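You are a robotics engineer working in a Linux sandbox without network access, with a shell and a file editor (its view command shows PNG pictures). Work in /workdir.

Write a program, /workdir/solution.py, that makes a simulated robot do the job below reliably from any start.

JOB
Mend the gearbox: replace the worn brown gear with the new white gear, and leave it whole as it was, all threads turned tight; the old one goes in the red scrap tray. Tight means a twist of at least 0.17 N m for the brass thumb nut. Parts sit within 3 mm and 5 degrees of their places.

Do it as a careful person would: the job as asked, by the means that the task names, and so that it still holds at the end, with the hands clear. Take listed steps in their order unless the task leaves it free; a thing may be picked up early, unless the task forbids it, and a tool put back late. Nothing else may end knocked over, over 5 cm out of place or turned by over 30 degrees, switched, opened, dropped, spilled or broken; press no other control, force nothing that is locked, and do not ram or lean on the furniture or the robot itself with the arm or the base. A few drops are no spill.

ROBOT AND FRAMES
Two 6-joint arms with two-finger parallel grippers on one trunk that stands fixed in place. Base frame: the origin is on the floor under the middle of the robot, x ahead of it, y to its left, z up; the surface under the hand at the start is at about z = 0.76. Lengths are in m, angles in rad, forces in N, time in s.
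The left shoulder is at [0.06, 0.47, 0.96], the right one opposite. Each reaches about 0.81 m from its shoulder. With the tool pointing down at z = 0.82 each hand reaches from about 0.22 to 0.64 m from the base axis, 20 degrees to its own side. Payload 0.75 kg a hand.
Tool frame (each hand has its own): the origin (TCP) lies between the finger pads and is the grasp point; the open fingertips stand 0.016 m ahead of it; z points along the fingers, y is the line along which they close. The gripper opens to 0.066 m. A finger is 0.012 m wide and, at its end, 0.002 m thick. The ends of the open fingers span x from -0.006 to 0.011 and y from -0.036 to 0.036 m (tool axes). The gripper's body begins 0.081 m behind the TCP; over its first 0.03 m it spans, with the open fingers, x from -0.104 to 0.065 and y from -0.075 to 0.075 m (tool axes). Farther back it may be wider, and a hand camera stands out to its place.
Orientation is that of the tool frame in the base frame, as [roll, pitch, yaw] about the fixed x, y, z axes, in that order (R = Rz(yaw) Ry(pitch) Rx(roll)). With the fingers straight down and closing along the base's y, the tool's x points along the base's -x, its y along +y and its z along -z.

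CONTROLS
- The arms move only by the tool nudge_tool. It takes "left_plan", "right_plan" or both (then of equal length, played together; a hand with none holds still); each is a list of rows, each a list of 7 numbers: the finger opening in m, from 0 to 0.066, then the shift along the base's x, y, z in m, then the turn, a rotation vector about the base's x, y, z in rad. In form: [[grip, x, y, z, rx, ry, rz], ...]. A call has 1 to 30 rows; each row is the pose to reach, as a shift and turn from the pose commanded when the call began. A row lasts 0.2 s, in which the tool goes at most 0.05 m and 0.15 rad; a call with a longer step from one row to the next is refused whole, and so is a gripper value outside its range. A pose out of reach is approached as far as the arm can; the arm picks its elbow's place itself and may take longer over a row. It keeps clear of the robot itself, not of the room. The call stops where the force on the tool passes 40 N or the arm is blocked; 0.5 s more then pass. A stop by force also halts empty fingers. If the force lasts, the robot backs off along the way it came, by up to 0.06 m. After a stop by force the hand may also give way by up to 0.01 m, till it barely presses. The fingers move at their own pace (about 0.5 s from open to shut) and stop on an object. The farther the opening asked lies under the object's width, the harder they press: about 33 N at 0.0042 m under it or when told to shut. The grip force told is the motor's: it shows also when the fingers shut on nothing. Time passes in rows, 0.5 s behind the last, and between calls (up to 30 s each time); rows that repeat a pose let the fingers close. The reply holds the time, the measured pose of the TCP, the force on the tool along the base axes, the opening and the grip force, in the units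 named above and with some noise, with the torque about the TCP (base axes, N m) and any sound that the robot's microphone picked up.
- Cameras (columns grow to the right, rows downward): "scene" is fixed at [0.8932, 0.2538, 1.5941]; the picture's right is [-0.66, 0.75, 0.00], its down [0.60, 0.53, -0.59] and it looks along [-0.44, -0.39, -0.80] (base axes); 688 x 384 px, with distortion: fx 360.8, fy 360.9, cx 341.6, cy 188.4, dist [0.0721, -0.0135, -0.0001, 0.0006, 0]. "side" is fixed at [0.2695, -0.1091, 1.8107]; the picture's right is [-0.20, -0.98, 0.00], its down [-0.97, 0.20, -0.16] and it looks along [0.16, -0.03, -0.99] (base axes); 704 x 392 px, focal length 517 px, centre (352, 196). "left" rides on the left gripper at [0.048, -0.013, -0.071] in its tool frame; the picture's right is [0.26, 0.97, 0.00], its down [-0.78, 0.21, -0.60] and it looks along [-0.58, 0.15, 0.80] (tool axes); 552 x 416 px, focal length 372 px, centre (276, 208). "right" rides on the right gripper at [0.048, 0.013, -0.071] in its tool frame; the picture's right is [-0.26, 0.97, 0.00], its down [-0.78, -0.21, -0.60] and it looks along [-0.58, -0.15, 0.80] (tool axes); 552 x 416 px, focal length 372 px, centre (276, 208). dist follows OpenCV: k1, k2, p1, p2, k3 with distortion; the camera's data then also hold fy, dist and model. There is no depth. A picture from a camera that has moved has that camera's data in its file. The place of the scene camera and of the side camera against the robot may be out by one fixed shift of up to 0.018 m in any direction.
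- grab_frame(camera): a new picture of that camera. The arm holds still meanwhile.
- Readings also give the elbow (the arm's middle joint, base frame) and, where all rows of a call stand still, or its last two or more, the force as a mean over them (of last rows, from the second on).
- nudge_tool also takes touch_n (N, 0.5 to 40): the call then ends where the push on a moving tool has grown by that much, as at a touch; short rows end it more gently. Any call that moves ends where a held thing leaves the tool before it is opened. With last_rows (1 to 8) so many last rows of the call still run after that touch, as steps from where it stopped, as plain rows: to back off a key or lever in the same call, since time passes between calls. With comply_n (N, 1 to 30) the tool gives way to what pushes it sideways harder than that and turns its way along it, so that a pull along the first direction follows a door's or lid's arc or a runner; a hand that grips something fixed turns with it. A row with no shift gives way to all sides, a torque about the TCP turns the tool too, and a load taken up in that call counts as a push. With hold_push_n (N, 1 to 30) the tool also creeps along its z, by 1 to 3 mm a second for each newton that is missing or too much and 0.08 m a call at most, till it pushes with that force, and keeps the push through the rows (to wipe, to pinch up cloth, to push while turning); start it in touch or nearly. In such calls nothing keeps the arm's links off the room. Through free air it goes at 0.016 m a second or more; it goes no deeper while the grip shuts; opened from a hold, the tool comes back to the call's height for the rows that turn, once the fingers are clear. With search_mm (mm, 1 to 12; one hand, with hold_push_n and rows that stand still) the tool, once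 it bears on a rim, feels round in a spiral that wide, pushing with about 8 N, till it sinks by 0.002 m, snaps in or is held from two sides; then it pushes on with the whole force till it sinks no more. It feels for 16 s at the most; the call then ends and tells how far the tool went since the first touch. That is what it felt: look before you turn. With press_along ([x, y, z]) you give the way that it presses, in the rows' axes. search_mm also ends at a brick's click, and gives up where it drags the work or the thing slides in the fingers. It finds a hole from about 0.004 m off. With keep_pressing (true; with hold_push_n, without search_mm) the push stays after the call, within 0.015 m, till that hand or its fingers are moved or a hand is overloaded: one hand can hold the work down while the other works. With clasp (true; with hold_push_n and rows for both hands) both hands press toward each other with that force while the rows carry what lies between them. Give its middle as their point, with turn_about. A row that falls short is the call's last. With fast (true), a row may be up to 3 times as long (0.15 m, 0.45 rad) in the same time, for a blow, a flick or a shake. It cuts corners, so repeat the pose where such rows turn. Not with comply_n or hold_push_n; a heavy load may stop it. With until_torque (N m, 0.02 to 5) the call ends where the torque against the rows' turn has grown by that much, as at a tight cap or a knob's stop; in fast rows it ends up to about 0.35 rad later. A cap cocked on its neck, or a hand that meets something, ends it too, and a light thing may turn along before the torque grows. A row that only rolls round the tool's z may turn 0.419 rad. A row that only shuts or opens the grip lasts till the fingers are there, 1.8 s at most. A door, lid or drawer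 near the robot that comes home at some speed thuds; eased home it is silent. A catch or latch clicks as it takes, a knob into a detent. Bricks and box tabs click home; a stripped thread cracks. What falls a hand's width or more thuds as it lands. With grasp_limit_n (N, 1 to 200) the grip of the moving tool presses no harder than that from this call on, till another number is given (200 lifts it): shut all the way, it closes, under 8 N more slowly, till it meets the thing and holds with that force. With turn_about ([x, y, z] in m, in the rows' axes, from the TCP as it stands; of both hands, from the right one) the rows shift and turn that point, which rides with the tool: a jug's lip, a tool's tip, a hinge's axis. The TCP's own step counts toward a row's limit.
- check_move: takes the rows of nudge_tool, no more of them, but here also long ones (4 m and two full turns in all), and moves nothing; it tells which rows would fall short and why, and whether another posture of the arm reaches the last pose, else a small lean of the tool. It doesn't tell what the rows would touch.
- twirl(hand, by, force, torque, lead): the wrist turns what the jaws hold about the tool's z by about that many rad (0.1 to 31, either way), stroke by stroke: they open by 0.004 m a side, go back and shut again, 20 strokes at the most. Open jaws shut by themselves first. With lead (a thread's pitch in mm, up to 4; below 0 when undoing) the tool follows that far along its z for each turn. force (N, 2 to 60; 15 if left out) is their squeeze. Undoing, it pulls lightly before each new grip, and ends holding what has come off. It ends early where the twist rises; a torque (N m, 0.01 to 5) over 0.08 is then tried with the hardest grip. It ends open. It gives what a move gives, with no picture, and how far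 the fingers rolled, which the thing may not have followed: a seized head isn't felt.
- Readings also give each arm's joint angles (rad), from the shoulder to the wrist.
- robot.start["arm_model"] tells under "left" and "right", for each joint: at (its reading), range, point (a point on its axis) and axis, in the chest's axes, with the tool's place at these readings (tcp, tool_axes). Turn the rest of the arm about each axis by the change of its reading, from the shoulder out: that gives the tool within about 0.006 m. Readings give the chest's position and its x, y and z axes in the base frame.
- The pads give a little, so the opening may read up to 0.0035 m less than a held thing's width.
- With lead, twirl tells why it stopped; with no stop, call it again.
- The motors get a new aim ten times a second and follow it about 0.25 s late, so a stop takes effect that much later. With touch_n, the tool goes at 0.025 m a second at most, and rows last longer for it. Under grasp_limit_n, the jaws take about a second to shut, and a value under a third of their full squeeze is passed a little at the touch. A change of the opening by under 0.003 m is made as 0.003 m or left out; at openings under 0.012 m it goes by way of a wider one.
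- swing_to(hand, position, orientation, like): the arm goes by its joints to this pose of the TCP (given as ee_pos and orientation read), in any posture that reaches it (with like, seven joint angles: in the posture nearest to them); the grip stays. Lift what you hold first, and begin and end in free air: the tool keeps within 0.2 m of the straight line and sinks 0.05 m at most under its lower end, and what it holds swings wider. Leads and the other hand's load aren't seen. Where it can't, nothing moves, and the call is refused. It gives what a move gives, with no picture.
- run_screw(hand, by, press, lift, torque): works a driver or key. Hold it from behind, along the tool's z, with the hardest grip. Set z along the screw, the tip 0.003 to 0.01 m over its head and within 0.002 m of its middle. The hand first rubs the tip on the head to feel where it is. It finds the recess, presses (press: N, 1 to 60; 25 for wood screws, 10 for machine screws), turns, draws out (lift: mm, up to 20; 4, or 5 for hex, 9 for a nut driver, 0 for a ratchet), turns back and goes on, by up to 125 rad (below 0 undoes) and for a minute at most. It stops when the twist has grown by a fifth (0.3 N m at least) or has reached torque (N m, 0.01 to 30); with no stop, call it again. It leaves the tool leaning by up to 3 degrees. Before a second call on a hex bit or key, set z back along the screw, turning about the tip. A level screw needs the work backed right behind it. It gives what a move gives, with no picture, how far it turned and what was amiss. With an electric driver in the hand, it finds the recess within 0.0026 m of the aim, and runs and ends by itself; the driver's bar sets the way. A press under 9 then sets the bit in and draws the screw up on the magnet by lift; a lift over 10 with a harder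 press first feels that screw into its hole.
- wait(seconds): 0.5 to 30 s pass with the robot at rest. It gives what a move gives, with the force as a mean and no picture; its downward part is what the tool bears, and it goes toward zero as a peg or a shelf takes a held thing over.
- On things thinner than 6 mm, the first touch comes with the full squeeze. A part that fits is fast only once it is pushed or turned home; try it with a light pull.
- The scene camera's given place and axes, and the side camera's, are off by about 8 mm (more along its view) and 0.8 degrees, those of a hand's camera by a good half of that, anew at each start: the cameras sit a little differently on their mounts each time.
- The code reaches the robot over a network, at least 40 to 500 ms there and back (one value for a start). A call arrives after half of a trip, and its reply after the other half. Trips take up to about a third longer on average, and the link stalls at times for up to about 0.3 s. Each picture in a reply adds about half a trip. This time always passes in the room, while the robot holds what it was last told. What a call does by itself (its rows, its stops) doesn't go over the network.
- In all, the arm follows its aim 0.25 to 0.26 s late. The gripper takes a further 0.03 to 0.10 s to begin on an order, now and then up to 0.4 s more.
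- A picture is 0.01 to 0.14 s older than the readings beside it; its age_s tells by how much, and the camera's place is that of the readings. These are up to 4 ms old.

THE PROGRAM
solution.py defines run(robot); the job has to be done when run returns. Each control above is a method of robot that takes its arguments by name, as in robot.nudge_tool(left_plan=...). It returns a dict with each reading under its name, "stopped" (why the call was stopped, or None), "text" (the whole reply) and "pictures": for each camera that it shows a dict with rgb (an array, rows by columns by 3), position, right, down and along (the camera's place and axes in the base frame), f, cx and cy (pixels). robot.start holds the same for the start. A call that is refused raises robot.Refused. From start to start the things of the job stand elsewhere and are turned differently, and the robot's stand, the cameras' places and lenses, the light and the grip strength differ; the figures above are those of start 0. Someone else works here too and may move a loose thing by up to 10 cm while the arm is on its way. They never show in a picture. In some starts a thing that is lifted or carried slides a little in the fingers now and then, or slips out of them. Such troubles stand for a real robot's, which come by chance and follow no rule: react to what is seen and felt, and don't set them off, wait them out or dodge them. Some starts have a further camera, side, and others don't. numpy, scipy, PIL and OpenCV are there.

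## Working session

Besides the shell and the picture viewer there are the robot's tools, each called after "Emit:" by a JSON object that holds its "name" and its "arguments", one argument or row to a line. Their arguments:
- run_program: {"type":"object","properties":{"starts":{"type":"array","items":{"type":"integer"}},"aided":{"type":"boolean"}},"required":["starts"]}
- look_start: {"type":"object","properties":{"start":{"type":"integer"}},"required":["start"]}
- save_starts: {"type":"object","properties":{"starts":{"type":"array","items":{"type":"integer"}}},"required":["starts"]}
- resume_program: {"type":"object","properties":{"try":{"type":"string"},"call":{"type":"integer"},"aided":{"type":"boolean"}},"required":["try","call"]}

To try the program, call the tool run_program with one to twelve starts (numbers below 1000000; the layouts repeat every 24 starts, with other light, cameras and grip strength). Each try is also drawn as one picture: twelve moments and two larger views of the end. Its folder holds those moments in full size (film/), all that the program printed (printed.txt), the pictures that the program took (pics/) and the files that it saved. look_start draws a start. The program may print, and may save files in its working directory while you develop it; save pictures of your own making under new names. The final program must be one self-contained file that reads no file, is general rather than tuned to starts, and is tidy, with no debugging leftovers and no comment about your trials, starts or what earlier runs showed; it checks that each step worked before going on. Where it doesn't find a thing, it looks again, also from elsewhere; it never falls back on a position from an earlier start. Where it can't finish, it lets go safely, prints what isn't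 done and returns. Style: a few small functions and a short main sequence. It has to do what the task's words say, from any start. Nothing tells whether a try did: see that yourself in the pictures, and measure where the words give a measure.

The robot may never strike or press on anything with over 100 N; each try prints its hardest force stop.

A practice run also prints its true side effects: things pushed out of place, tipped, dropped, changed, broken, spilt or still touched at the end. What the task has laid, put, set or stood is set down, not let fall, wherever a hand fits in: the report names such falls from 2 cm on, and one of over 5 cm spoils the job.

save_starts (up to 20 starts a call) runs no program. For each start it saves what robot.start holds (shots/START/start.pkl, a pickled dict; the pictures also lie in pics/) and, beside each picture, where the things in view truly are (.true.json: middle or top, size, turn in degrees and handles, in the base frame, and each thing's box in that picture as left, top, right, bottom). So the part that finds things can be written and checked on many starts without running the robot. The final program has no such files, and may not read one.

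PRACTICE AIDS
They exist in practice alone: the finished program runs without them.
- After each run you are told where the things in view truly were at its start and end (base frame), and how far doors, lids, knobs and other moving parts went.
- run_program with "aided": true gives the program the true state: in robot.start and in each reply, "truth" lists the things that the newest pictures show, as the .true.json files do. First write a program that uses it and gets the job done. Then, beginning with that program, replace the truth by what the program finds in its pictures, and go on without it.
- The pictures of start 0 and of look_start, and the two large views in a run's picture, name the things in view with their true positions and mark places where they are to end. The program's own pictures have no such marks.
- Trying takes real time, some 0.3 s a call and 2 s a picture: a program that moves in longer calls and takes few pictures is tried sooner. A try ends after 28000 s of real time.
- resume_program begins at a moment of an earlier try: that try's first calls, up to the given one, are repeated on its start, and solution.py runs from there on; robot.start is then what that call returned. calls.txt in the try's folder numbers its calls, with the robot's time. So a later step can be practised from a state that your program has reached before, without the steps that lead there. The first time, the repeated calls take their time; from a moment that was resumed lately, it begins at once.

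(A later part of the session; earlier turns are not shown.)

View /workdir/v/a.png

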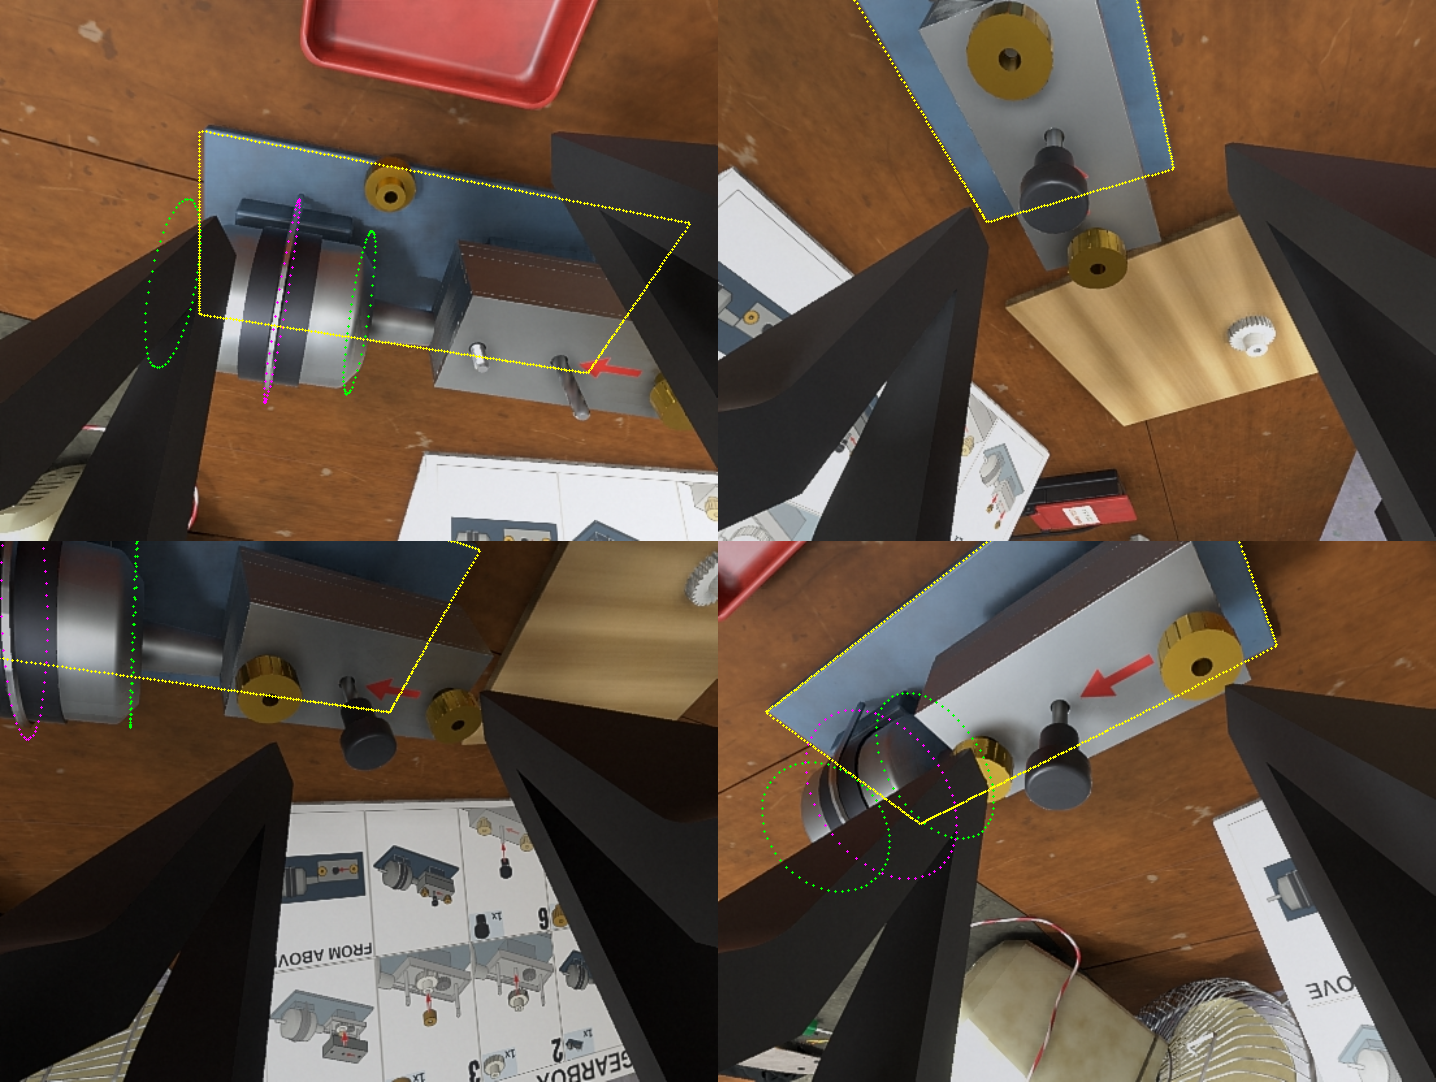

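```bash
cd /workdir; ls; wc -l src/*; cat build.py; cat /tmp/ed.py; cat src/a_geometry.py src/b_view.py
```

```text
build.py
core.py
exp.py
lg.sh
lib2.py
log.txt
mont.py
mv.py
old
pics
plot.py
runs
sb.sh
shots
solution.py
src
start0
tools.py
v
vis0.py
  207 src/a_geometry.py
  141 src/b_view.py
  228 src/c_hand.py
  287 src/d_find.py
  522 src/e_job.py
  131 src/z_dev.py
 1516 total
import sys,pickle,base64,zlib,glob,argparse
p=argparse.ArgumentParser(); p.add_argument('--final',action='store_true'); p.add_argument('--resume'); p.add_argument('--last',type=int,default=99); p.add_argument('--extra'); a=p.parse_args()
src=''.join(open(f).read() for f in sorted(glob.glob('src/[a-y]_*.py')))
open('core.py','w').write(src)
if not a.final:
    src+=open('src/z_dev.py').read()+f'\nLAST={a.last}\nRESUME=None\n'
    if a.resume:
        raw=open(a.resume,'rb').read(); print('resume at call',pickle.loads(raw)['calls'])
        src+='import zlib\nRESUME=pickle.loads(zlib.decompress(base64.b64decode(%r)))\n'%base64.b64encode(zlib.compress(raw))
    if a.extra: src+=open(a.extra).read()
open('solution.py','w').write(src)
def sub(f,a,b):
    f='/workdir/src/'+f; s=open(f).read(); assert s.count(a)==1,(f,a,s.count(a)); open(f,'w').write(s.replace(a,b))
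def block(f,start,end,new):
    f='/workdir/src/'+f; s=open(f).read(); assert s.count(start)==1,(start,s.count(start)); a=s.index(start); b=s.index(end,a+1) if end else len(s)
    open(f,'w').write(s[:a]+new+s[b:])
"""Swaps the gearbox's worn gear for the new one and puts the gearbox together again.

Things are found by fitting their edges to the hand cameras' pictures. Poses are 4x4 matrices in
the base frame; shapes are written in mm. The gearbox's frame lies on top of its cover, with x
toward the motor. A part's frame lies at the foot of its bore.
"""
import cv2
import numpy as np
from numpy.linalg import inv, norm
from scipy.optimize import least_squares
from scipy.spatial import ConvexHull
from scipy.spatial.transform import Rotation

MM = 0.001
TABLE = 0.76
CARRY = 0.935  # height of the tool at which a held part clears the gearbox


class Unfinished(Exception):
    """A step could not be done."""


class Setback(Exception):
    """A step went wrong and is worth another go."""


# ---------------------------------------------------------------- poses

def pose(rotation=np.eye(3), place=(0, 0, 0)):
    result = np.eye(4)
    result[:3, :3], result[:3, 3] = rotation, place
    return result


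def shift(x=0.0, y=0.0, z=0.0):
    return pose(place=(x, y, z))


def turn(x=0.0, y=0.0, z=0.0):
    return pose(Rotation.from_rotvec([x, y, z]).as_matrix())


def twist(vector):
    return shift(*vector[:3]) @ turn(*vector[3:])


def untwist(frame):
    return np.r_[frame[:3, 3], Rotation.from_matrix(frame[:3, :3]).as_rotvec()]


def apply(frame, points):
    return np.asarray(points) @ frame[:3, :3].T + frame[:3, 3]


def gap(start, end):
    """Shift and rotation vector, along the base's axes, from one pose to another."""
    return np.r_[end[:3, 3] - start[:3, 3], untwist(end @ inv(start))[3:]]


def heading(frame):
    return np.arctan2(frame[1, 0], frame[0, 0])


def tilt(frame):
    return np.arccos(np.clip(frame[2, 2], -1, 1))


def level(frame):
    return shift(*frame[:3, 3]) @ turn(z=heading(frame))


def at_height(frame, z):
    return shift(z=z - frame[2, 3]) @ frame


def wrap(angle):
    return (angle + np.pi) % (2 * np.pi) - np.pi


DOWN = turn(y=np.pi)
ROUND = np.arange(24) * np.pi / 12


# ---------------------------------------------------------------- shapes

def segment(a, b, step=2.0):
    """Points along a straight edge, each followed by the edge's direction."""
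    a, b = np.array(a, float), np.array(b, float)
    count = max(1, int(norm(b - a) / step))
    points = a + np.outer((np.arange(count) + 0.5) / count, b - a)
    return np.hstack([points * MM, np.tile((b - a) / norm(b - a), (count, 1))])


def contour(corners, z, step=2.0):
    return np.vstack([segment((*corners[i - 1], z), (*corners[i], z), step) for i in range(len(corners))])


def oblong(x0, x1, y0, y1):
    return [(x0, y0), (x1, y0), (x1, y1), (x0, y1)]


def circle(radius, x=0.0, count=16):
    return [(x + radius * np.cos(a), radius * np.sin(a)) for a in np.arange(count) * 2 * np.pi / count]


def ring(radius, z, x=0.0):
    count = max(12, int(radius * 3.2))
    return contour(circle(radius / np.cos(np.pi / count), x, count), z, 100)


def solid(points, grow=-0.4):
    """The planes that bound the convex hull of some points."""
    planes = np.unique(ConvexHull(np.array(points) * MM).equations.round(6), axis=0)
    return planes - [0, 0, 0, grow * MM]


def prism(corners, z0, z1):
    return solid([(*corner, z) for corner in corners for z in (z0, z1)])


def hidden(eye, points, solids):
    result = np.zeros(len(points), bool)
    for planes in solids:
        rate = (points - eye) @ planes[:, :3].T + 1e-12
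        crossing = -(planes[:, :3] @ eye + planes[:, 3]) / rate
        enter = np.where(rate < 0, crossing, -np.inf).max(1)
        leave = np.where(rate > 0, crossing, np.inf).min(1)
        result |= (enter < leave) & (enter < 1) & (leave > 0)
    return result


class Shape:
    """Sharp edges, upright cylinders (x, radius, z0, z1), the solids that can hide them, and rounded
    rims (x, radius, z), of which only the far half makes an edge."""

    def __init__(self, edges=(), posts=(), solids=(), rims=()):
        self.edges, self.posts, self.solids, self.rims = list(edges), list(posts), list(solids), list(rims)

    def __add__(self, other):
        return Shape(self.edges + other.edges, self.posts + other.posts, self.solids + other.solids,
                     self.rims + other.rims)

    def moved(self, x, z):
        return Shape([edge + [x * MM, 0, z * MM, 0, 0, 0] for edge in self.edges],
                     [(at + x, radius, z0 + z, z1 + z) for at, radius, z0, z1 in self.posts],
                     [planes @ shift(-x * MM, 0, -z * MM) for planes in self.solids],
                     [(at + x, radius, top + z) for at, radius, top in self.rims])

    def outline(self, eye):
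        """The edges that show from a point of view."""
        edges = list(self.edges)
        for x, radius, z0, z1 in self.posts:
            way = eye[:2] / MM - [x, 0]
            spread = np.arccos(min(1, radius / (norm(way) + 1e-9)))
            for angle in np.arctan2(way[1], way[0]) + np.array([spread, -spread]):
                flank = x + radius * np.cos(angle), radius * np.sin(angle)
                edges.append(segment((*flank, z0), (*flank, z1)))
        for x, radius, z in self.rims:
            rim = ring(radius, z, x)
            edges.append(rim[(rim[:, :2] - [x * MM, 0]) @ (eye[:2] - [x * MM, 0]) < 0])
        edges = np.vstack(edges)
        return edges[~hidden(eye, edges[:, :3], self.solids)]


def drum(radius, z0, z1):
    return Shape([ring(radius, z0), ring(radius, z1)], [(0, radius, z0, z1)], [prism(circle(radius), z0, z1)])


def pin(x, radius, top):
    return Shape([ring(2, top, x)], [(x, radius, -37, top - 2)], [prism(circle(radius, x), -40, top - 1)])


def finger_edges(width):
    lines = [((0.5, -0.07, 17.2), (8, 0.08, 17.5), 0.9), ((10, 4.13, 12), (19.1, 24.9, -35), 1.7),
             ((-2.78, 0.46, 12), (-20, 5.2, -35), 1.7)]
    return Shape([segment(*[(x, side * (width / MM / 2 + y), z) for x, y, z in (a, b)], step)
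                  for a, b, step in lines for side in (1, -1)])


def finger_solids(width):
    cuts = (17.5, (0, 8.5), 1.5), (12, (-3, 10.2), 4.2), (-55, (-28, 23), 34)
    return [solid([(x, side * (width / MM / 2 + y), z) for z, xs, thick in cuts for x in xs for y in (0, thick)], 0.5)
            for side in (1, -1)]


TEETH = [(radius * np.cos(angle), radius * np.sin(angle)) for k in range(28)
         for radius, angle in zip((16, 17.95, 17.95, 16), (k + np.array([-0.4, -0.16, 0.16, 0.4])) * np.pi / 14)]
ARROW = [(-38.8, 1.94), (-20.8, 1.94), (-20.8, 6.7), (-9.2, 0), (-20.8, -6.7), (-20.8, -1.94), (-38.8, -1.94)]
LID = oblong(-65.6, 49.6, -28.05, 28.05)
CASE = oblong(-57.6, 57.6, -28.05, 28.05)
PLATE = oblong(-75.4, 186, -44.3, 75.8)

GEAR = drum(8, 9, 21) + Shape([ring(3.16, 21), contour(TEETH, 9)], solids=[prism(circle(15.5), 0, 9)])
COLLAR = drum(10, 0, 12) + Shape([ring(3.3, 12)])
NUT = drum(6, 0, 9) + drum(12.45, 9, 19.2) + Shape([ring(3.07, 19.2)])
KNOB = Shape([ring(6.7, 0), ring(10.65, 16.2)], [(0, 6.7, 0, 15), (0, 10.7, 16.5, 24.5)],
             [prism(circle(6.7), 0, 17), prism(circle(10.7), 16.2, 25)], [(0, 10.6, 25.1)])
COVER = Shape([contour(LID, 30, 2.3), contour(ARROW, 30.5)] + [ring(3.55, 30, x) for x in (-54, 0, 38)],
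              solids=[prism(LID, 0, 30)])
FRAME = (Shape([contour(PLATE, -79, 4.2), contour(CASE, -42, 3.8)],
               solids=[prism(CASE, -42, -38), prism(oblong(88, 200, -30, 60), -79, 30),
                       prism(oblong(57, 90, 8, 32), -46, -22)])
         + pin(8, 3, 30) + pin(46, 2.85, 12) + pin(-46, 2.85, 12))
RIM = Shape([contour(oblong(-57.5, 57.5, -28, 28), -30, 2.3), contour(oblong(-55.5, 55.5, -26, 26), -30, 2.3),
             ring(2.3, -29, -21.3)],
            solids=[prism(oblong(-57.5, 57.5, y - 1, y + 1), -42, -30) for y in (-27, 27)]
            + [prism(oblong(x - 1, x + 1, -28, 28), -42, -30) for x in (-56.5, 56.5)])


# ---------------------------------------------------------------- pictures

FREE = np.array([8 * MM] * 3 + [0.05] * 3)  # how far a fit may stray from its guess
UPRIGHT = np.array([5 * MM] * 3 + [0.003, 0.003, 0.05])
FLAT = UPRIGHT * [1, 1, 0.02, 1, 1, 1]


class View:
    """A hand camera's picture, with the camera's pose and the solids that stand in its way."""

    def __init__(self, picture, camera, blinds):
        self.rgb, self.focal = picture["rgb"], picture["f"]
        self.centre = np.array([picture["cx"], picture["cy"]]) - 0.5
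        self.camera, self.blinds = camera, blinds
        self.tone = cv2.GaussianBlur(np.sqrt(self.rgb.astype(np.float32) + 8), (0, 0), 0.7)
        self.ridges = None

    def pixel(self, points):
        return points[..., :2] / points[..., 2:] * self.focal + self.centre

    def shows(self, points):
        """Which points (camera's axes) lie in the picture, above the gripper's rail, and unhidden."""
        spot = self.pixel(points)
        inside = (points[:, 2] > 0.02) & (spot > 3).all(1) & (spot < [self.rgb.shape[1] - 4, 300]).all(1)
        inside[inside] = ~hidden(np.zeros(3), points[inside], self.blinds)
        return inside

    def colours(self, points, solids=()):
        """The colours at points of the base frame, NaN where they don't show."""
        local = apply(inv(self.camera), points)
        seen = self.shows(local)
        seen[seen] = ~hidden(self.camera[:3, 3], points[seen], solids)
        column, row = self.pixel(local[seen]).round().astype(int).T
        result = np.full(points.shape, np.nan, np.float32)
        result[seen] = cv2.medianBlur(self.rgb, 3)[row, column] + 4.0
        return result

    def edges(self, shape, local):
        """A shape's visible edge points, their pixels and their normals in the picture."""
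        edges = shape.outline(inv(local)[:3, 3])
        edges = edges[self.shows(apply(local, edges[:, :3]))]
        spot = self.pixel(apply(local, edges[:, :3]))
        along = self.pixel(apply(local, edges[:, :3] + 1e-4 * edges[:, 3:])) - spot
        return edges[:, :3], spot, along[:, ::-1] * [1, -1] / (norm(along, axis=1, keepdims=True) + 1e-12)

    def share_shown(self, shape, frame):
        local = inv(self.camera) @ frame
        return self.shows(apply(local, shape.outline(inv(local)[:3, 3])[:, :3])).mean()

    def nearest_edges(self, spot, normal, reach):
        """The picture's edge next to each pixel, along its normal, and how far it can be trusted."""
        steps = np.arange(-reach - 1, reach + 1.01, 0.5)
        profile = 0
        for aside in (-1.2, 0, 1.2):
            probe = spot[:, None] + steps[:, None] * normal[:, None] + aside * normal[:, None, ::-1] * [-1, 1]
            profile = profile + cv2.remap(self.tone, probe.astype(np.float32), None, cv2.INTER_LINEAR,
                                          borderMode=cv2.BORDER_REPLICATE) / 3
        slope = norm(profile[:, 2:] - profile[:, :-2], axis=2)
        peak = (slope[:, 1:-1] >= slope[:, :-2]) & (slope[:, 1:-1] > slope[:, 2:])
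        merit = np.minimum(slope[:, 1:-1], 1.2) * peak * np.exp(-0.75 * (steps[2:-2] / reach) ** 2)
        best = merit.argmax(1)
        a, b, c = (slope[np.arange(len(best)), best + k] for k in range(3))
        offset = steps[best + 2] + 0.5 * np.clip(0.5 * (a - c) / np.minimum(a - 2 * b + c, -1e-6), -1, 1)
        return spot + offset[:, None] * normal, np.clip((b - 0.12) / 0.4, 0, 1) * (merit.max(1) > 0)

    def fit(self, shape, guess, slack=FREE, reaches=(8, 5, 3, 2, 2)):
        """Refines a pose; also gives the share of the shape's edges that the picture bears out."""
        local = start = inv(self.camera) @ guess
        prior = np.diag(1 / slack ** 2)
        for reach in reaches:
            points, spot, normal = self.edges(shape, local)
            if len(points) < 20:
                return guess, 0.0
            found, trust = self.nearest_edges(spot, normal, reach)
            for k in range(4):
                seen = apply(local, points)
                miss = ((self.pixel(seen) - found) * normal).sum(1)
                pull = np.c_[normal, -(normal * seen[:, :2]).sum(1) / seen[:, 2]] * self.focal / seen[:, 2:]
                pull = pull @ local[:3, :3]
                slopes = np.hstack([pull, np.cross(points, pull)])
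                scale = max(0.6, reach / (1.5 + k))
                weighted = slopes.T * trust / (1 + (miss / scale) ** 2) ** 2 / scale ** 2
                local = local @ twist(-np.linalg.solve(weighted @ slopes + prior,
                                                       weighted @ miss + prior @ untwist(inv(start) @ local)))
        good = (abs(miss) < 0.8) & (trust > 0.3)
        self.matches = points[good], found[good], normal[good]
        return self.camera @ local, good.sum() / (len(good) + 5)

    def ridge_maps(self):
        """For eight directions, how strongly an edge runs near each pixel."""
        if self.ridges is None:
            across, down = cv2.Sobel(self.tone, -1, 1, 0) / 8, cv2.Sobel(self.tone, -1, 0, 1) / 8
            slopes = [np.minimum(norm(across * np.cos(a) + down * np.sin(a), axis=2), 0.6)
                      for a in np.arange(8) * np.pi / 8]
            peaks = [cv2.dilate(np.maximum(slopes[k] - 0.7 * slopes[k - 4], 0), np.ones((5, 5))) for k in range(8)]
            self.ridges = np.array([np.pad(cv2.GaussianBlur(peak, (0, 0), 2), 100) for peak in peaks])
        return self.ridges

    def ridge_score(self, normal, spots):
        """How well edges with these normals lie on the picture's, for any number of sets of their pixels."""
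        ways = np.round(np.arctan2(normal[:, 1], normal[:, 0]) * 8 / np.pi).astype(int) % 8
        ridges = self.ridge_maps()
        column, row = np.moveaxis((spots.round().astype(int) + 100).clip(0, np.array(ridges.shape[:0:-1]) - 1), -1, 0)
        return ridges[ways, row, column].mean(-1)

    def sweep(self, shape, guess, reach):
        """Moves a guess across the picture, by up to so many pixels, to where its edges fit best."""
        local = inv(self.camera) @ guess
        points, spot, normal = self.edges(shape, local)
        if len(points) < 20:
            return guess
        ways = np.round(np.arctan2(normal[:, 1], normal[:, 0]) * 8 / np.pi).astype(int) % 8
        ridges, size = self.ridge_maps(), 2 * reach + 1
        score = sum(ridges[way][v:v + size, u:u + size]
                    for (u, v), way in zip(spot.round().astype(int) + 100 - reach, ways))
        down, across = np.array(np.unravel_index(score.argmax(), score.shape)) - reach
        scale = apply(local, points)[:, 2].mean() / self.focal
        return self.camera @ shift(across * scale, down * scale) @ local

    def choose(self, shape, guesses):
        """The one among many like poses whose edges fit best, and how well."""
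        local = inv(self.camera) @ guesses
        points, _, normal = self.edges(shape, local[len(local) // 2])
        if len(points) < 20:
            return guesses[0], 0.0
        seen = local[:, :3] @ np.c_[points, np.ones(len(points))].T
        scores = self.ridge_score(normal, self.pixel(seen.transpose(0, 2, 1)))
        return guesses[scores.argmax()], scores.max() * len(points) / (len(points) + 30)

    def match(self, shape, guesses, reach, slack=FREE):
        """The best fit that can be had from any of the guesses."""
        fits = [self.fit(shape, self.sweep(shape, guess @ turn(z=phase), reach), slack)
                for guess in guesses for phase in ((0, 0.075, 0.15) if shape is GEAR else (0,))]
        return max(fits, key=lambda fit: fit[1])

    def track(self, shape, guess, slack=FREE, reach=30):
        """Fits a shape that should be about where it was."""
        near = self.fit(shape, guess, slack)
        return near if near[1] > 0.72 else max(near, self.match(shape, [guess], reach, slack), key=lambda fit: fit[1])
```

```bash
cd /workdir; cat src/c_hand.py src/d_find.py
```

```text
# ---------------------------------------------------------------- arms

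WRIST = 0.2  # from the wrist's centre to the tool
REACH = 0.581  # how far from the shoulder the wrist's centre is taken for fine work
PLAY = np.array([0.011, 0.034, 0.03, 0.006, -0.009, 0.012])  # joint travel that overcomes friction
EASE = np.array([0.004, 0, 0, 0.002, 0, 0.004])  # joint travel that stops the creep after a move
STILL = np.zeros(6)


def ramp(start, end, step=0.04, angle=0.13):
    count = int(np.ceil(max(1, norm((end - start)[:3]) / step, norm((end - start)[3:]) / angle)))
    return [start + (end - start) * k / count for k in range(1, count + 1)]


class Hand:
    """One arm with its gripper and camera. Poses are true ones, as far as it is calibrated."""

    def __init__(self, robot, side):
        self.robot, self.side, self.reply = robot, side, robot.start
        self.model = robot.start["arm_model"][side]
        self.chest = shift(*robot.start["chest position"])
        self.shoulder = apply(self.chest, self.model["point"][1])
        self.sign = k = 1 if side == "left" else -1
        axes = [[0.2561 * k, -0.776, -0.5763], [0.9666, 0.2047 * k, 0.1539 * k], [-0.0014 * k, -0.5965, 0.8026]]
        self.mount = self.drawn_mount = pose(Rotation.from_matrix(axes).as_matrix(), (0.0485, -0.0125 * k, -0.0709))
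        self.offsets = np.zeros(6)  # of the joints from their readings
        self.axis = None  # the commanded direction of the fingers, as long as it is known
        self.opening = 0.066
        self.other, self.resting = None, True
        self.part = self.hold = None  # what it holds, and that part's pose in the tool's frame
        self.heard = ""  # all sounds so far

    def reading(self, name):
        return np.array(self.reply[f"{self.side}_{name}"])

    @property
    def joints(self):
        return np.delete(self.reading("joint angles"), 2)

    @property
    def roll(self):
        return -self.sign * (self.joints[5] + self.offsets[5])

    @property
    def width(self):
        return float(self.reading("gripper_width"))

    @property
    def read(self):
        return pose(Rotation.from_euler("xyz", self.reading("orientation")).as_matrix(), self.reading("ee_pos"))

    @property
    def tool(self):
        return self.correction(self.joints, self.offsets) @ self.read

    def correction(self, joints, offsets):
        return self.forward(joints + offsets)[0] @ inv(self.forward(joints)[0])

    def forward(self, joints):
        """The tool's pose and Jacobian at these joint angles."""
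        frame, hinges = self.chest, []
        for k, angle in zip((0, 1, 3, 4, 5, 6), joints):
            axis, point = np.array(self.model["axis"][k]), np.array(self.model["point"][k])
            axis = axis / norm(axis)
            hinges.append((frame[:3, :3] @ axis, apply(frame, point)))
            frame = frame @ shift(*point) @ turn(*axis * (angle - self.model["at"][k])) @ shift(*-point)
        frame = frame @ pose(Rotation.from_matrix(np.array(self.model["tool_axes"]).T).as_matrix(), self.model["tcp"])
        axes, points = np.array(hinges).transpose(1, 0, 2)
        return frame, np.hstack([np.cross(axes, frame[:3, 3] - points), axes]).T

    def inverse(self, target):
        """The joint readings at which the tool has this pose."""
        joints = self.joints
        for _ in range(60):
            frame, slopes = self.forward(joints)
            step = np.linalg.solve(slopes.T @ slopes + 1e-5 * np.eye(6), slopes.T @ gap(frame, target))
            joints = joints + step * min(1, 0.2 / (abs(step).max() + 1e-12))
            if abs(step).max() < 1e-5:
                break
        return np.r_[joints[:5], wrap(joints[5])] - self.offsets

    def way_to(self, target):
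        return gap(self.read, self.forward(self.inverse(target))[0])

    def radius(self, points):
        return norm(np.asarray(points)[..., :2] - self.shoulder[:2], axis=-1)

    def stretch(self, target):
        return norm(apply(target, (0, 0, -WRIST)) - self.shoulder)

    def facing(self, place):
        """The tool pointing down at a place, with its wrist unrolled."""
        x, y = np.asarray(place)[:2] - self.shoulder[:2]
        return shift(*place) @ turn(z=np.arctan2(y, x)) @ DOWN

    def viewpoint(self, place, distance, roll=0.0, lean=0.0, aside=0.0):
        """A pose within reach from which the camera sees a place between the fingers."""
        sight = apply(self.mount, np.array([0, -0.25, 1]) * distance)
        for more in np.arange(0, 0.9, 0.05):
            target = self.facing(place) @ turn(-aside, -lean - more) @ turn(z=roll) @ shift(*-sight)
            if self.stretch(target) < 0.57:
                break
        return target

    def send(self, rows, openings=None, **options):
        """Plays rows of shifts and turns and tells why they were stopped, if they were."""
        plan = [[float(opening), *map(float, row)] for opening, row in zip(openings or [self.opening] * 30, rows)]
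        self.reply = self.robot.nudge_tool(**{f"{self.side}_plan": plan}, **options)
        self.heard += self.reply.get("heard") or ""
        stop = self.reply["stopped"]
        self.axis = None if stop or self.axis is None else apply(turn(*rows[-1][3:]), self.axis)
        if self.part and self.width < self.part.width - 5 * MM:
            raise Setback(f"the {self.part.name} slipped out of the fingers")
        return stop

    def swing(self, target):
        """Goes by the joints, which also makes the commanded pose a known one."""
        joints = self.inverse(target)
        frame = self.forward(joints)[0]
        self.reply = self.robot.swing_to(hand=self.side, position=frame[:3, 3].tolist(),
                                         orientation=Rotation.from_matrix(frame[:3, :3]).as_euler("xyz").tolist(),
                                         like=np.insert(joints, 2, 0).tolist())
        self.axis = frame[:3, 2]

    def go(self, *targets, step=0.04, **options):
        """Moves through poses, to within some millimetres."""
        rows = [STILL]
        for target in targets:
            rows += ramp(rows[-1], self.way_to(target), step)
        rows, done, stop = rows[1:] + rows[-1:], STILL, None
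        while rows and not stop:
            stop = self.send([gap(twist(done), twist(row)) for row in rows[:30]], **options)
            rows, done = rows[30:], rows[:30][-1]
        return stop

    def raised(self, target):
        """A pose, lifted to a height that clears everything and drawn in to where that can be reached."""
        target = at_height(target, max(CARRY, target[2, 3]))
        inward = (self.shoulder - target[:3, 3]) * [1, 1, 0]
        return shift(*inward / norm(inward) * max(0, self.stretch(target) - 0.588)) @ target

    def travel(self, target):
        """Moves to a pose by way of a height that clears everything, once the other hand is out of the way."""
        if not self.other.resting:
            self.other.rest()
        self.resting = False
        if abs(self.inverse(target)[5] - self.joints[5]) > 2:
            self.go(self.raised(self.tool))
            self.swing(self.raised(shift(z=0.02) @ self.raised(target)))
            self.go(target)
        else:
            self.go(self.raised(self.tool), self.raised(target), target)
        if norm(gap(self.tool, target)[:3]) > 0.04:
            raise Setback(f"the {self.side} arm doesn't get where it should")

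    def slack(self, way):
        """The move that takes up the friction of the three big joints toward the given directions."""
        frame, slopes = self.forward(self.joints)
        torque = -(slopes[:3] + np.cross(slopes[3:].T, -WRIST * frame[:3, 2]).T).T @ self.reading("force")
        lever = self.radius(apply(frame, (0, 0, -WRIST))) / 0.5
        middle, friction = np.array([0, -0.7 * lever, -0.15]), np.array([0.5, 2.1 * lever, 1.2])
        return slopes[:, :3] @ (friction * (way[:3] - np.clip((torque[:3] - middle) / friction, -2, 2))) * 0.0068

    def relax(self):
        self.send([self.slack(STILL)] * 3)

    def line(self, target, step=0.004):
        """A short straight move that allows for the joints' friction."""
        start = self.slack(np.clip((self.inverse(target) - self.joints) / 0.008, -1, 1))
        end = start + self.way_to(target)
        step = max(step, norm((end - start)[:3]) / 24)
        return self.send(ramp(STILL, start) + ramp(start, end, step) + [end] * 2)

    def press(self, force, rows=3):
        self.send([STILL] * rows, hold_push_n=force, press_along=[0, 0, -1])

    def settle(self, target, again=False):
        """Comes to a pose with every joint moving its usual way, so that friction leaves the same error."""
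        slopes = self.forward(self.inverse(target))[1]
        end = self.way_to(target) + (slopes @ EASE if again else self.slack(np.ones(6)))
        back = end - slopes @ PLAY
        self.send(ramp(STILL, back, 0.03) + [back] + ramp(back, end, 0.008) + [end] * 2 + [end - slopes @ EASE] * 2)

    def servo(self, target, measure, sideways, upward, again=False):
        """Settles on a pose, and again for as long as measure() gives one that is too far off."""
        for k in range(6):
            self.settle(target, again or k > 0)
            target = measure()
            miss = gap(self.tool, target)
            if norm(miss[:2]) < sideways * (1 + k / 4) and abs(miss[2]) < upward * (1 + k / 4):
                break
        return target

    def rolling(self, angle, step=0.415):
        count = int(np.ceil(abs(angle) / step)) or 1
        axis = self.read[:3, 2] if self.axis is None else self.axis
        return [np.r_[0, 0, 0, axis * angle * k / count] for k in range(1, count + 1)]

    def roll_to(self, angle):
        rows = self.rolling(angle - self.roll)
        self.send(rows + rows[-1:])

    def grip(self, opening):
        self.opening = opening
        self.send([STILL] * 2, grasp_limit_n=200)

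    def look(self):
        picture = self.robot.grab_frame(camera=self.side)["pictures"][self.side]
        return View(picture, self.tool @ self.mount, [planes @ self.mount for planes in finger_solids(self.width)])

    def look_at(self, place, distance, **attitude):
        self.travel(self.viewpoint(place, distance, **attitude))
        return self.look()

    def find_fingers(self, view):
        """Tells the camera's seat on the gripper from where the fingers show."""
        blinds, view.blinds = view.blinds, []
        shape, slack = finger_edges(self.width), np.repeat([5 * MM, 0.01], 3)
        guesses = [view.camera @ shift(z=depth * MM) @ inv(self.mount) for depth in range(-15, 16, 3)]
        tool, share = view.fit(shape, view.match(shape, guesses, 40, slack)[0], slack, (2, 2))
        view.blinds = blinds
        return (inv(tool) @ view.camera, view.matches) if share > 0.7 else (self.mount, None)

    def rest(self):
        self.travel(self.facing((0.3, 0.52 * self.sign, 1.03)))
        self.resting = True


# ---------------------------------------------------------------- finding things

class Part:
    """A part of the gearbox. Its measures, in mm, are: the opening at which it is held, how low on it the
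    fingertips may go, its top, its place in the gearbox, and its height when it rests on its pin's tip."""

    def __init__(self, name, shape, width, floor, top, x, seat, tip, fitted=True):
        self.name, self.shape, self.fitted = name, shape, fitted
        self.width, self.floor, self.top, self.x, self.seat, self.tip = np.array([width, floor, top, x, seat, tip]) * MM
        self.opening = 0.066 if shape is COVER else 0.046 if x < 0 else 0.036
        self.pose = None  # where it was last seen off the gearbox
        self.z = self.seat  # and how high it was last seen on its pin

    def grasp(self, roll=0.0, lean=0.0):
        """The tool's pose in the part's frame."""
        frame = turn(z=roll) @ DOWN @ turn(y=lean) @ shift(z=-12 * MM)
        tips = apply(frame, np.array([(-3, 0, 17.4), (9, 0, 17.4)]) * MM)
        return shift(z=self.floor + 1.2 * MM - tips[:, 2].min()) @ frame


class Gearbox:
    def __init__(self):
        self.pose = self.height = None
        self.knob = Part("knob", KNOB, 20.3, 8.5, 25, 8, 18, 30)
        self.nuts = [Part("thumb nut", NUT, 23.5, 5.5, 19.2, x, 0, 12) for x in (46, -46)]
        self.cover = Part("cover", COVER, 55.1, 11.4, 30, 8, -30, 2)
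        self.collar = Part("collar", COLLAR, 17.4, 0, 12, 8, -17, 30)
        self.worn = Part("worn gear", GEAR, 13.9, 9, 21, 8, -38, 30)
        self.new = Part("new gear", GEAR, 13.9, 9, 21, 8, -38, 30, fitted=False)
        self.parts = [self.knob, *self.nuts, self.cover, self.collar, self.worn, self.new]

    def shape(self, unsure=None):
        """What shows of the gearbox as it is now; an unsure part only hides things."""
        shape = FRAME if self.cover.fitted else FRAME + RIM
        for part in self.parts:
            if part.fitted:
                plain = part is unsure or part.shape is GEAR
                shape += (Shape(solids=part.shape.solids) if plain else part.shape).moved(part.x / MM, part.seat / MM)
        return shape

    def loose(self, but):
        """The other parts that are known to lie about."""
        return [part for part in self.parts if part is not but and part.pose is not None and not part.fitted]

    def stand_at(self, frame):
        self.pose, self.height = level(frame), frame[2, 3]

    def on_pin(self, part, z):
        return self.pose @ shift(part.x, 0, z)

    def solids(self):
        """Its bulk, in the base frame."""
        bulk = self.shape().solids + [prism(PLATE, -86, -79), prism(CASE, -79, -42)]
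        return [planes @ inv(self.pose) for planes in bulk]

    def ridge(self):
        """Points on its highest parts."""
        points = [(x, y, 30) for x in range(90, 190, 20) for y in (0, 20, 40)] + [(8, 0, 44), (46, 0, 19), (-46, 0, 19)]
        return apply(self.pose, np.array(points) * MM)


class Chart:
    """The table from above, as some pictures show it."""
    STEP = 0.003

    def __init__(self, height=TABLE):
        x, y = np.meshgrid(np.arange(0.14, 0.7, self.STEP), np.arange(-0.86, 0.86, self.STEP), indexing="ij")
        self.points = np.stack([x, y, 0 * x + height], -1)
        self.layers = np.zeros((0, *self.points.shape), np.float32)

    def add(self, view, solids=()):
        layer = view.colours(self.points.reshape(-1, 3), solids).reshape(1, *self.points.shape)
        self.layers = np.vstack([self.layers, layer])
        return self

    def cell(self, points):
        index = ((np.asarray(points)[..., :2] - self.points[0, 0, :2]) / self.STEP).round().astype(int)
        return tuple(np.moveaxis(np.clip(index, 0, np.array(self.points.shape[:2]) - 1), -1, 0))

    def tints(self):
        """Redness and hue, which the light's strength doesn't change."""
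        red, green, blue = np.moveaxis(self.layers, -1, 0)
        return np.log(red / green), (green - blue) / np.maximum(red - blue, 1)

    def wood(self):
        """The tints of the bare table."""
        redness, hue = self.tints()
        brown = (redness > 0.3) & (hue > 0.15)
        return np.median(redness[brown]), np.median(hue[brown])

    def bare(self):
        (redness, hue), wood = self.tints(), self.wood()
        mask = ((abs(redness - wood[0]) < 0.17) & (hue > 0.5 * wood[1])).any(0)
        return cv2.morphologyEx(mask.astype(np.uint8), cv2.MORPH_CLOSE, np.ones((4, 4)))

    def room(self, mask):
        """How far each cell lies from the nearest one outside a mask."""
        return cv2.distanceTransform(np.pad(mask, 1), cv2.DIST_L2, 5)[1:-1, 1:-1] * self.STEP

    def patches(self, mask):
        """Middle, short and long side, heading and filled share of a mask's patches, largest first."""
        mask = cv2.morphologyEx(mask.any(0).astype(np.uint8), cv2.MORPH_OPEN, np.ones((3, 3)))
        mask = cv2.morphologyEx(mask, cv2.MORPH_CLOSE, np.ones((7, 7)))
        found = []
        for border in sorted(cv2.findContours(mask, cv2.RETR_EXTERNAL, cv2.CHAIN_APPROX_SIMPLE)[0],
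                             key=cv2.contourArea, reverse=True):
            (column, row), sides, angle = cv2.minAreaRect(border)
            found.append((self.points[0, 0] + np.array([row, column, 0]) * self.STEP, *np.sort(sides) * self.STEP,
                          -np.radians(angle), cv2.contourArea(border) / (np.prod(sides) + 1)))
        return found


def nearest(hands, place):
    return min(hands, key=lambda hand: hand.radius(place))


def blue_patch(view):
    chart = Chart(TABLE + 0.007).add(view)
    patches = chart.patches(chart.layers[..., 2] > 1.2 * chart.layers[..., 0])
    return patches[0] if patches and patches[0][2] > 0.06 else None


def spot_gearbox(view, box):
    """Looks for the gearbox, on its blue plate, anywhere in a picture."""
    patch = blue_patch(view)
    if patch is None:
        return None, 0.0
    guesses = [shift(*patch[0][:2], TABLE + 0.086) @ turn(z=patch[3] + quarter * np.pi / 2 + nudge) @ shift(-0.055, -0.016)
               for quarter in range(4) for nudge in (-0.12, 0, 0.12)]
    shape = box.shape()
    fits = [view.match(shape, [guess], 60, 2 * FREE) for guess in guesses]
    return max(((found, share * min(1, 1.6 * view.share_shown(shape, found))) for found, share in fits),
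               key=lambda fit: fit[1])


def find_gearbox(hands, box, first=()):
    """Searches the table for the gearbox."""
    for place in [*first, *[(x, y, TABLE) for x in (0.48, 0.36, 0.6) for y in (-0.12, 0.12, -0.4, 0.4)]]:
        hand = nearest(hands, place)
        for distance in (0.36, 0.33, 0.3):
            view = hand.look_at(place, distance)
            patch = blue_patch(view)
            if patch is None:
                break
            found, share = spot_gearbox(view, box)
            if share > 0.72:
                return box.stand_at(found)
            place = patch[0]
    raise Unfinished("the gearbox can't be found")


def sight(view, box, unsure=None):
    """Brings the gearbox's pose up to date from a close picture, if that shows it well.
    Such a picture tells little about height, so the known one is kept where it fits."""
    shape = box.shape(unsure)
    found, share = view.track(shape, at_height(box.pose, box.height), UPRIGHT)
    flat = view.fit(shape, at_height(level(found), box.height), FLAT)
    if flat[1] > share - 0.08:
        found, share = flat
    sure = share > (0.47 if norm(gap(box.pose, found)[:2]) < 4 * MM else 0.6)
    if sure:
        box.pose = level(found)
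    return sure


CALIBRATION = [(0.24, 0, 0.1, 0, 0.066), (0.18, -0.9, 0.1, 0.1, 0.05), (0.2, -1.5, 0.3, -0.15, 0.066),
               (0.22, 0, 0.4, 0.2, 0.04), (0.2, 1.5, 0.3, 0.15, 0.066), (0.18, 0.9, 0.1, -0.2, 0.05),
               (0.17, 0, 0, 0, 0.066)]


def calibrate(hand, box):
    """Finds the joints' offsets and the camera's seat by looking at the gearbox from several sides."""
    sights, fingers = [], []
    for distance, roll, lean, aside, hand.opening in CALIBRATION:
        view = hand.look_at(box.pose[:3, 3], distance, roll=roll, lean=lean, aside=aside)
        matches = hand.find_fingers(view)[1]
        found, share = view.track(box.shape(), box.pose, reach=80)
        fingers += [(view, *matches)] if matches else []
        if share > 0.55:
            sights.append((hand.joints, hand.read, inv(view.camera) @ found))
            adjust(hand, box, sights, fingers)
    if len(sights) < 4:
        raise Setback("the gearbox doesn't show well")


def adjust(hand, box, sights, fingers):
    def unpack(x):
        return x[:6], hand.drawn_mount @ twist(x[6:12]), shift(*x[12:15]) @ start @ turn(z=x[15])

    def errors(x):
        offsets, mount, frame = unpack(x)
        result = [x[:12] / np.repeat([0.03, 0.03, 6 * MM, 0.012], 3), [(frame[2, 3] - TABLE - 0.086) / (3 * MM)]]
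        for joints, read, seen in sights:
            miss = untwist(inv(frame) @ hand.correction(joints, offsets) @ read @ mount @ seen)
            result.append(miss / np.repeat([0.4 * MM, 0.002], 3))
        for view, points, found, normal in fingers:
            result.append(((view.pixel(apply(inv(mount), points)) - found) * normal).sum(1) / 3)
        return np.concatenate(result)

    start = box.pose
    hand.offsets, hand.mount, found = unpack(least_squares(errors, np.zeros(16), loss="soft_l1", x_scale=0.01).x)
    box.stand_at(found)


def survey(hand, box):
    """Charts the table within the hand's reach."""
    chart = Chart()
    hand.opening = 0.066
    for x, y in ((0.46, 0.1), (0.5, 0.38), (0.42, 0.64), (0.33, 0.62), (0.33, 0.38), (0.33, 0.14), (0.34, -0.06)):
        chart.add(hand.look_at((x, y * hand.sign, TABLE), 0.33, lean=-0.2), box.solids())
    return chart


def red_square(chart, wood):
    redness, hue = chart.tints()
    for middle, short, long, _, filled in chart.patches((redness > 0.3) & (hue < 0.45 * wood[1])):
        if 0.098 < short and long < min(0.145, short + 0.022) and filled > 0.8:
            return middle
    return None


def around(place, *radii):
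    """A place and places in rings about it."""
    return [np.array(place)] + [place + radius * np.array([np.cos(a), np.sin(a), 0])
                                for radius in radii for a in np.arange(6) * np.pi / 3]


def find_tray(hand, box, wood, near):
    chart = Chart(TABLE + 0.014)
    for place in around(near, 0.07, 0.16):
        middle = red_square(chart.add(hand.look_at(place, 0.3, lean=-0.2), box.solids()), wood)
        if middle is not None:
            return middle
    raise Unfinished("the scrap tray can't be found")


def postures(part):
    """Ways in which a part may rest: on the table, on something flat, or against a peg."""
    if part.shape is COVER:
        return [turn(z=a) @ shift(8 * MM) for a in np.arange(48) * np.pi / 24]
    leans = [turn(0.38 * np.cos(a), 0.38 * np.sin(a)) for a in np.arange(8 * (part.shape is GEAR)) * np.pi / 4]
    return [shift(z=-0.002), shift(z=0.007)] + [shift(z=0.006) @ lean for lean in leans]


def looks_white(view, found):
    face = view.colours(apply(found, np.array([(*corner, 9) for corner in circle(12.5)]) * MM))
    return not np.isnan(face).all() and np.nanpercentile(face.min(1) / face.max(1), 20) > 0.53


TILE = np.array([shift(x * MM, y * MM) for x in range(-24, 25, 3) for y in range(-24, 25, 3)])


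def spot_part(view, box, part):
    """Looks for a part all over a picture, tile by tile; gives its likeliest pose and how well that fits."""
    places = Chart().points[::16, ::16].reshape(-1, 3)
    places = places[norm(places - view.camera[:3, 3], axis=1) < 1.7 * (view.camera[2, 3] - TABLE)]
    places = places[~np.isnan(view.colours(places + [0, 0, 0.015])[:, 0])]
    guesses = [view.choose(part.shape, TILE @ shift(*place) @ posture) for place in places for posture in postures(part)]
    best = None, 0.0
    for guess, _ in sorted(guesses, key=lambda guess: -guess[1])[:30]:
        found, share = view.match(part.shape, [guess], 3)
        share *= min(1, 1.3 * view.share_shown(part.shape, found))
        if part.shape is GEAR and looks_white(view, found) != (part is box.new):
            share -= 0.25
        taken = any(norm(found[:2, 3] - other.pose[:2, 3]) < 0.01 for other in box.loose(part) if other.shape is part.shape)
        if share > best[1] and not taken and abs(found[2, 3] - TABLE - 0.004) < 0.02 and tilt(inv(guess) @ found) < 0.25:
            best = found, share
    return best


def find_part(hands, box, part):
    """Searches for a loose part, first where it was last seen."""
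    places = [] if part.pose is None else around(at_height(part.pose, TABLE)[:3, 3], 0.1)
    places += sorted(((x, y, TABLE) for x in (0.33, 0.47) for y in np.arange(-0.64, 0.7, 0.16)),
                     key=lambda place: norm(place - apply(box.pose, (-0.2, -0.05, 0))))
    for place in places:
        hand = nearest(hands, place) if hands[0].radius(place) > 0.6 else hands[0]
        hand.opening = 0.066
        first, share = spot_part(hand.look_at(place, 0.25), box, part)
        if share > 0.55:
            found, share = spot_part(hand.look_at(first[:3, 3], 0.2 if part.shape is COVER else 0.15), box, part)
            if share > 0.62 and norm(found[:2, 3] - first[:2, 3]) < 0.04:
                part.pose = found
                return
    raise Setback(f"the {part.name} can't be found")
```

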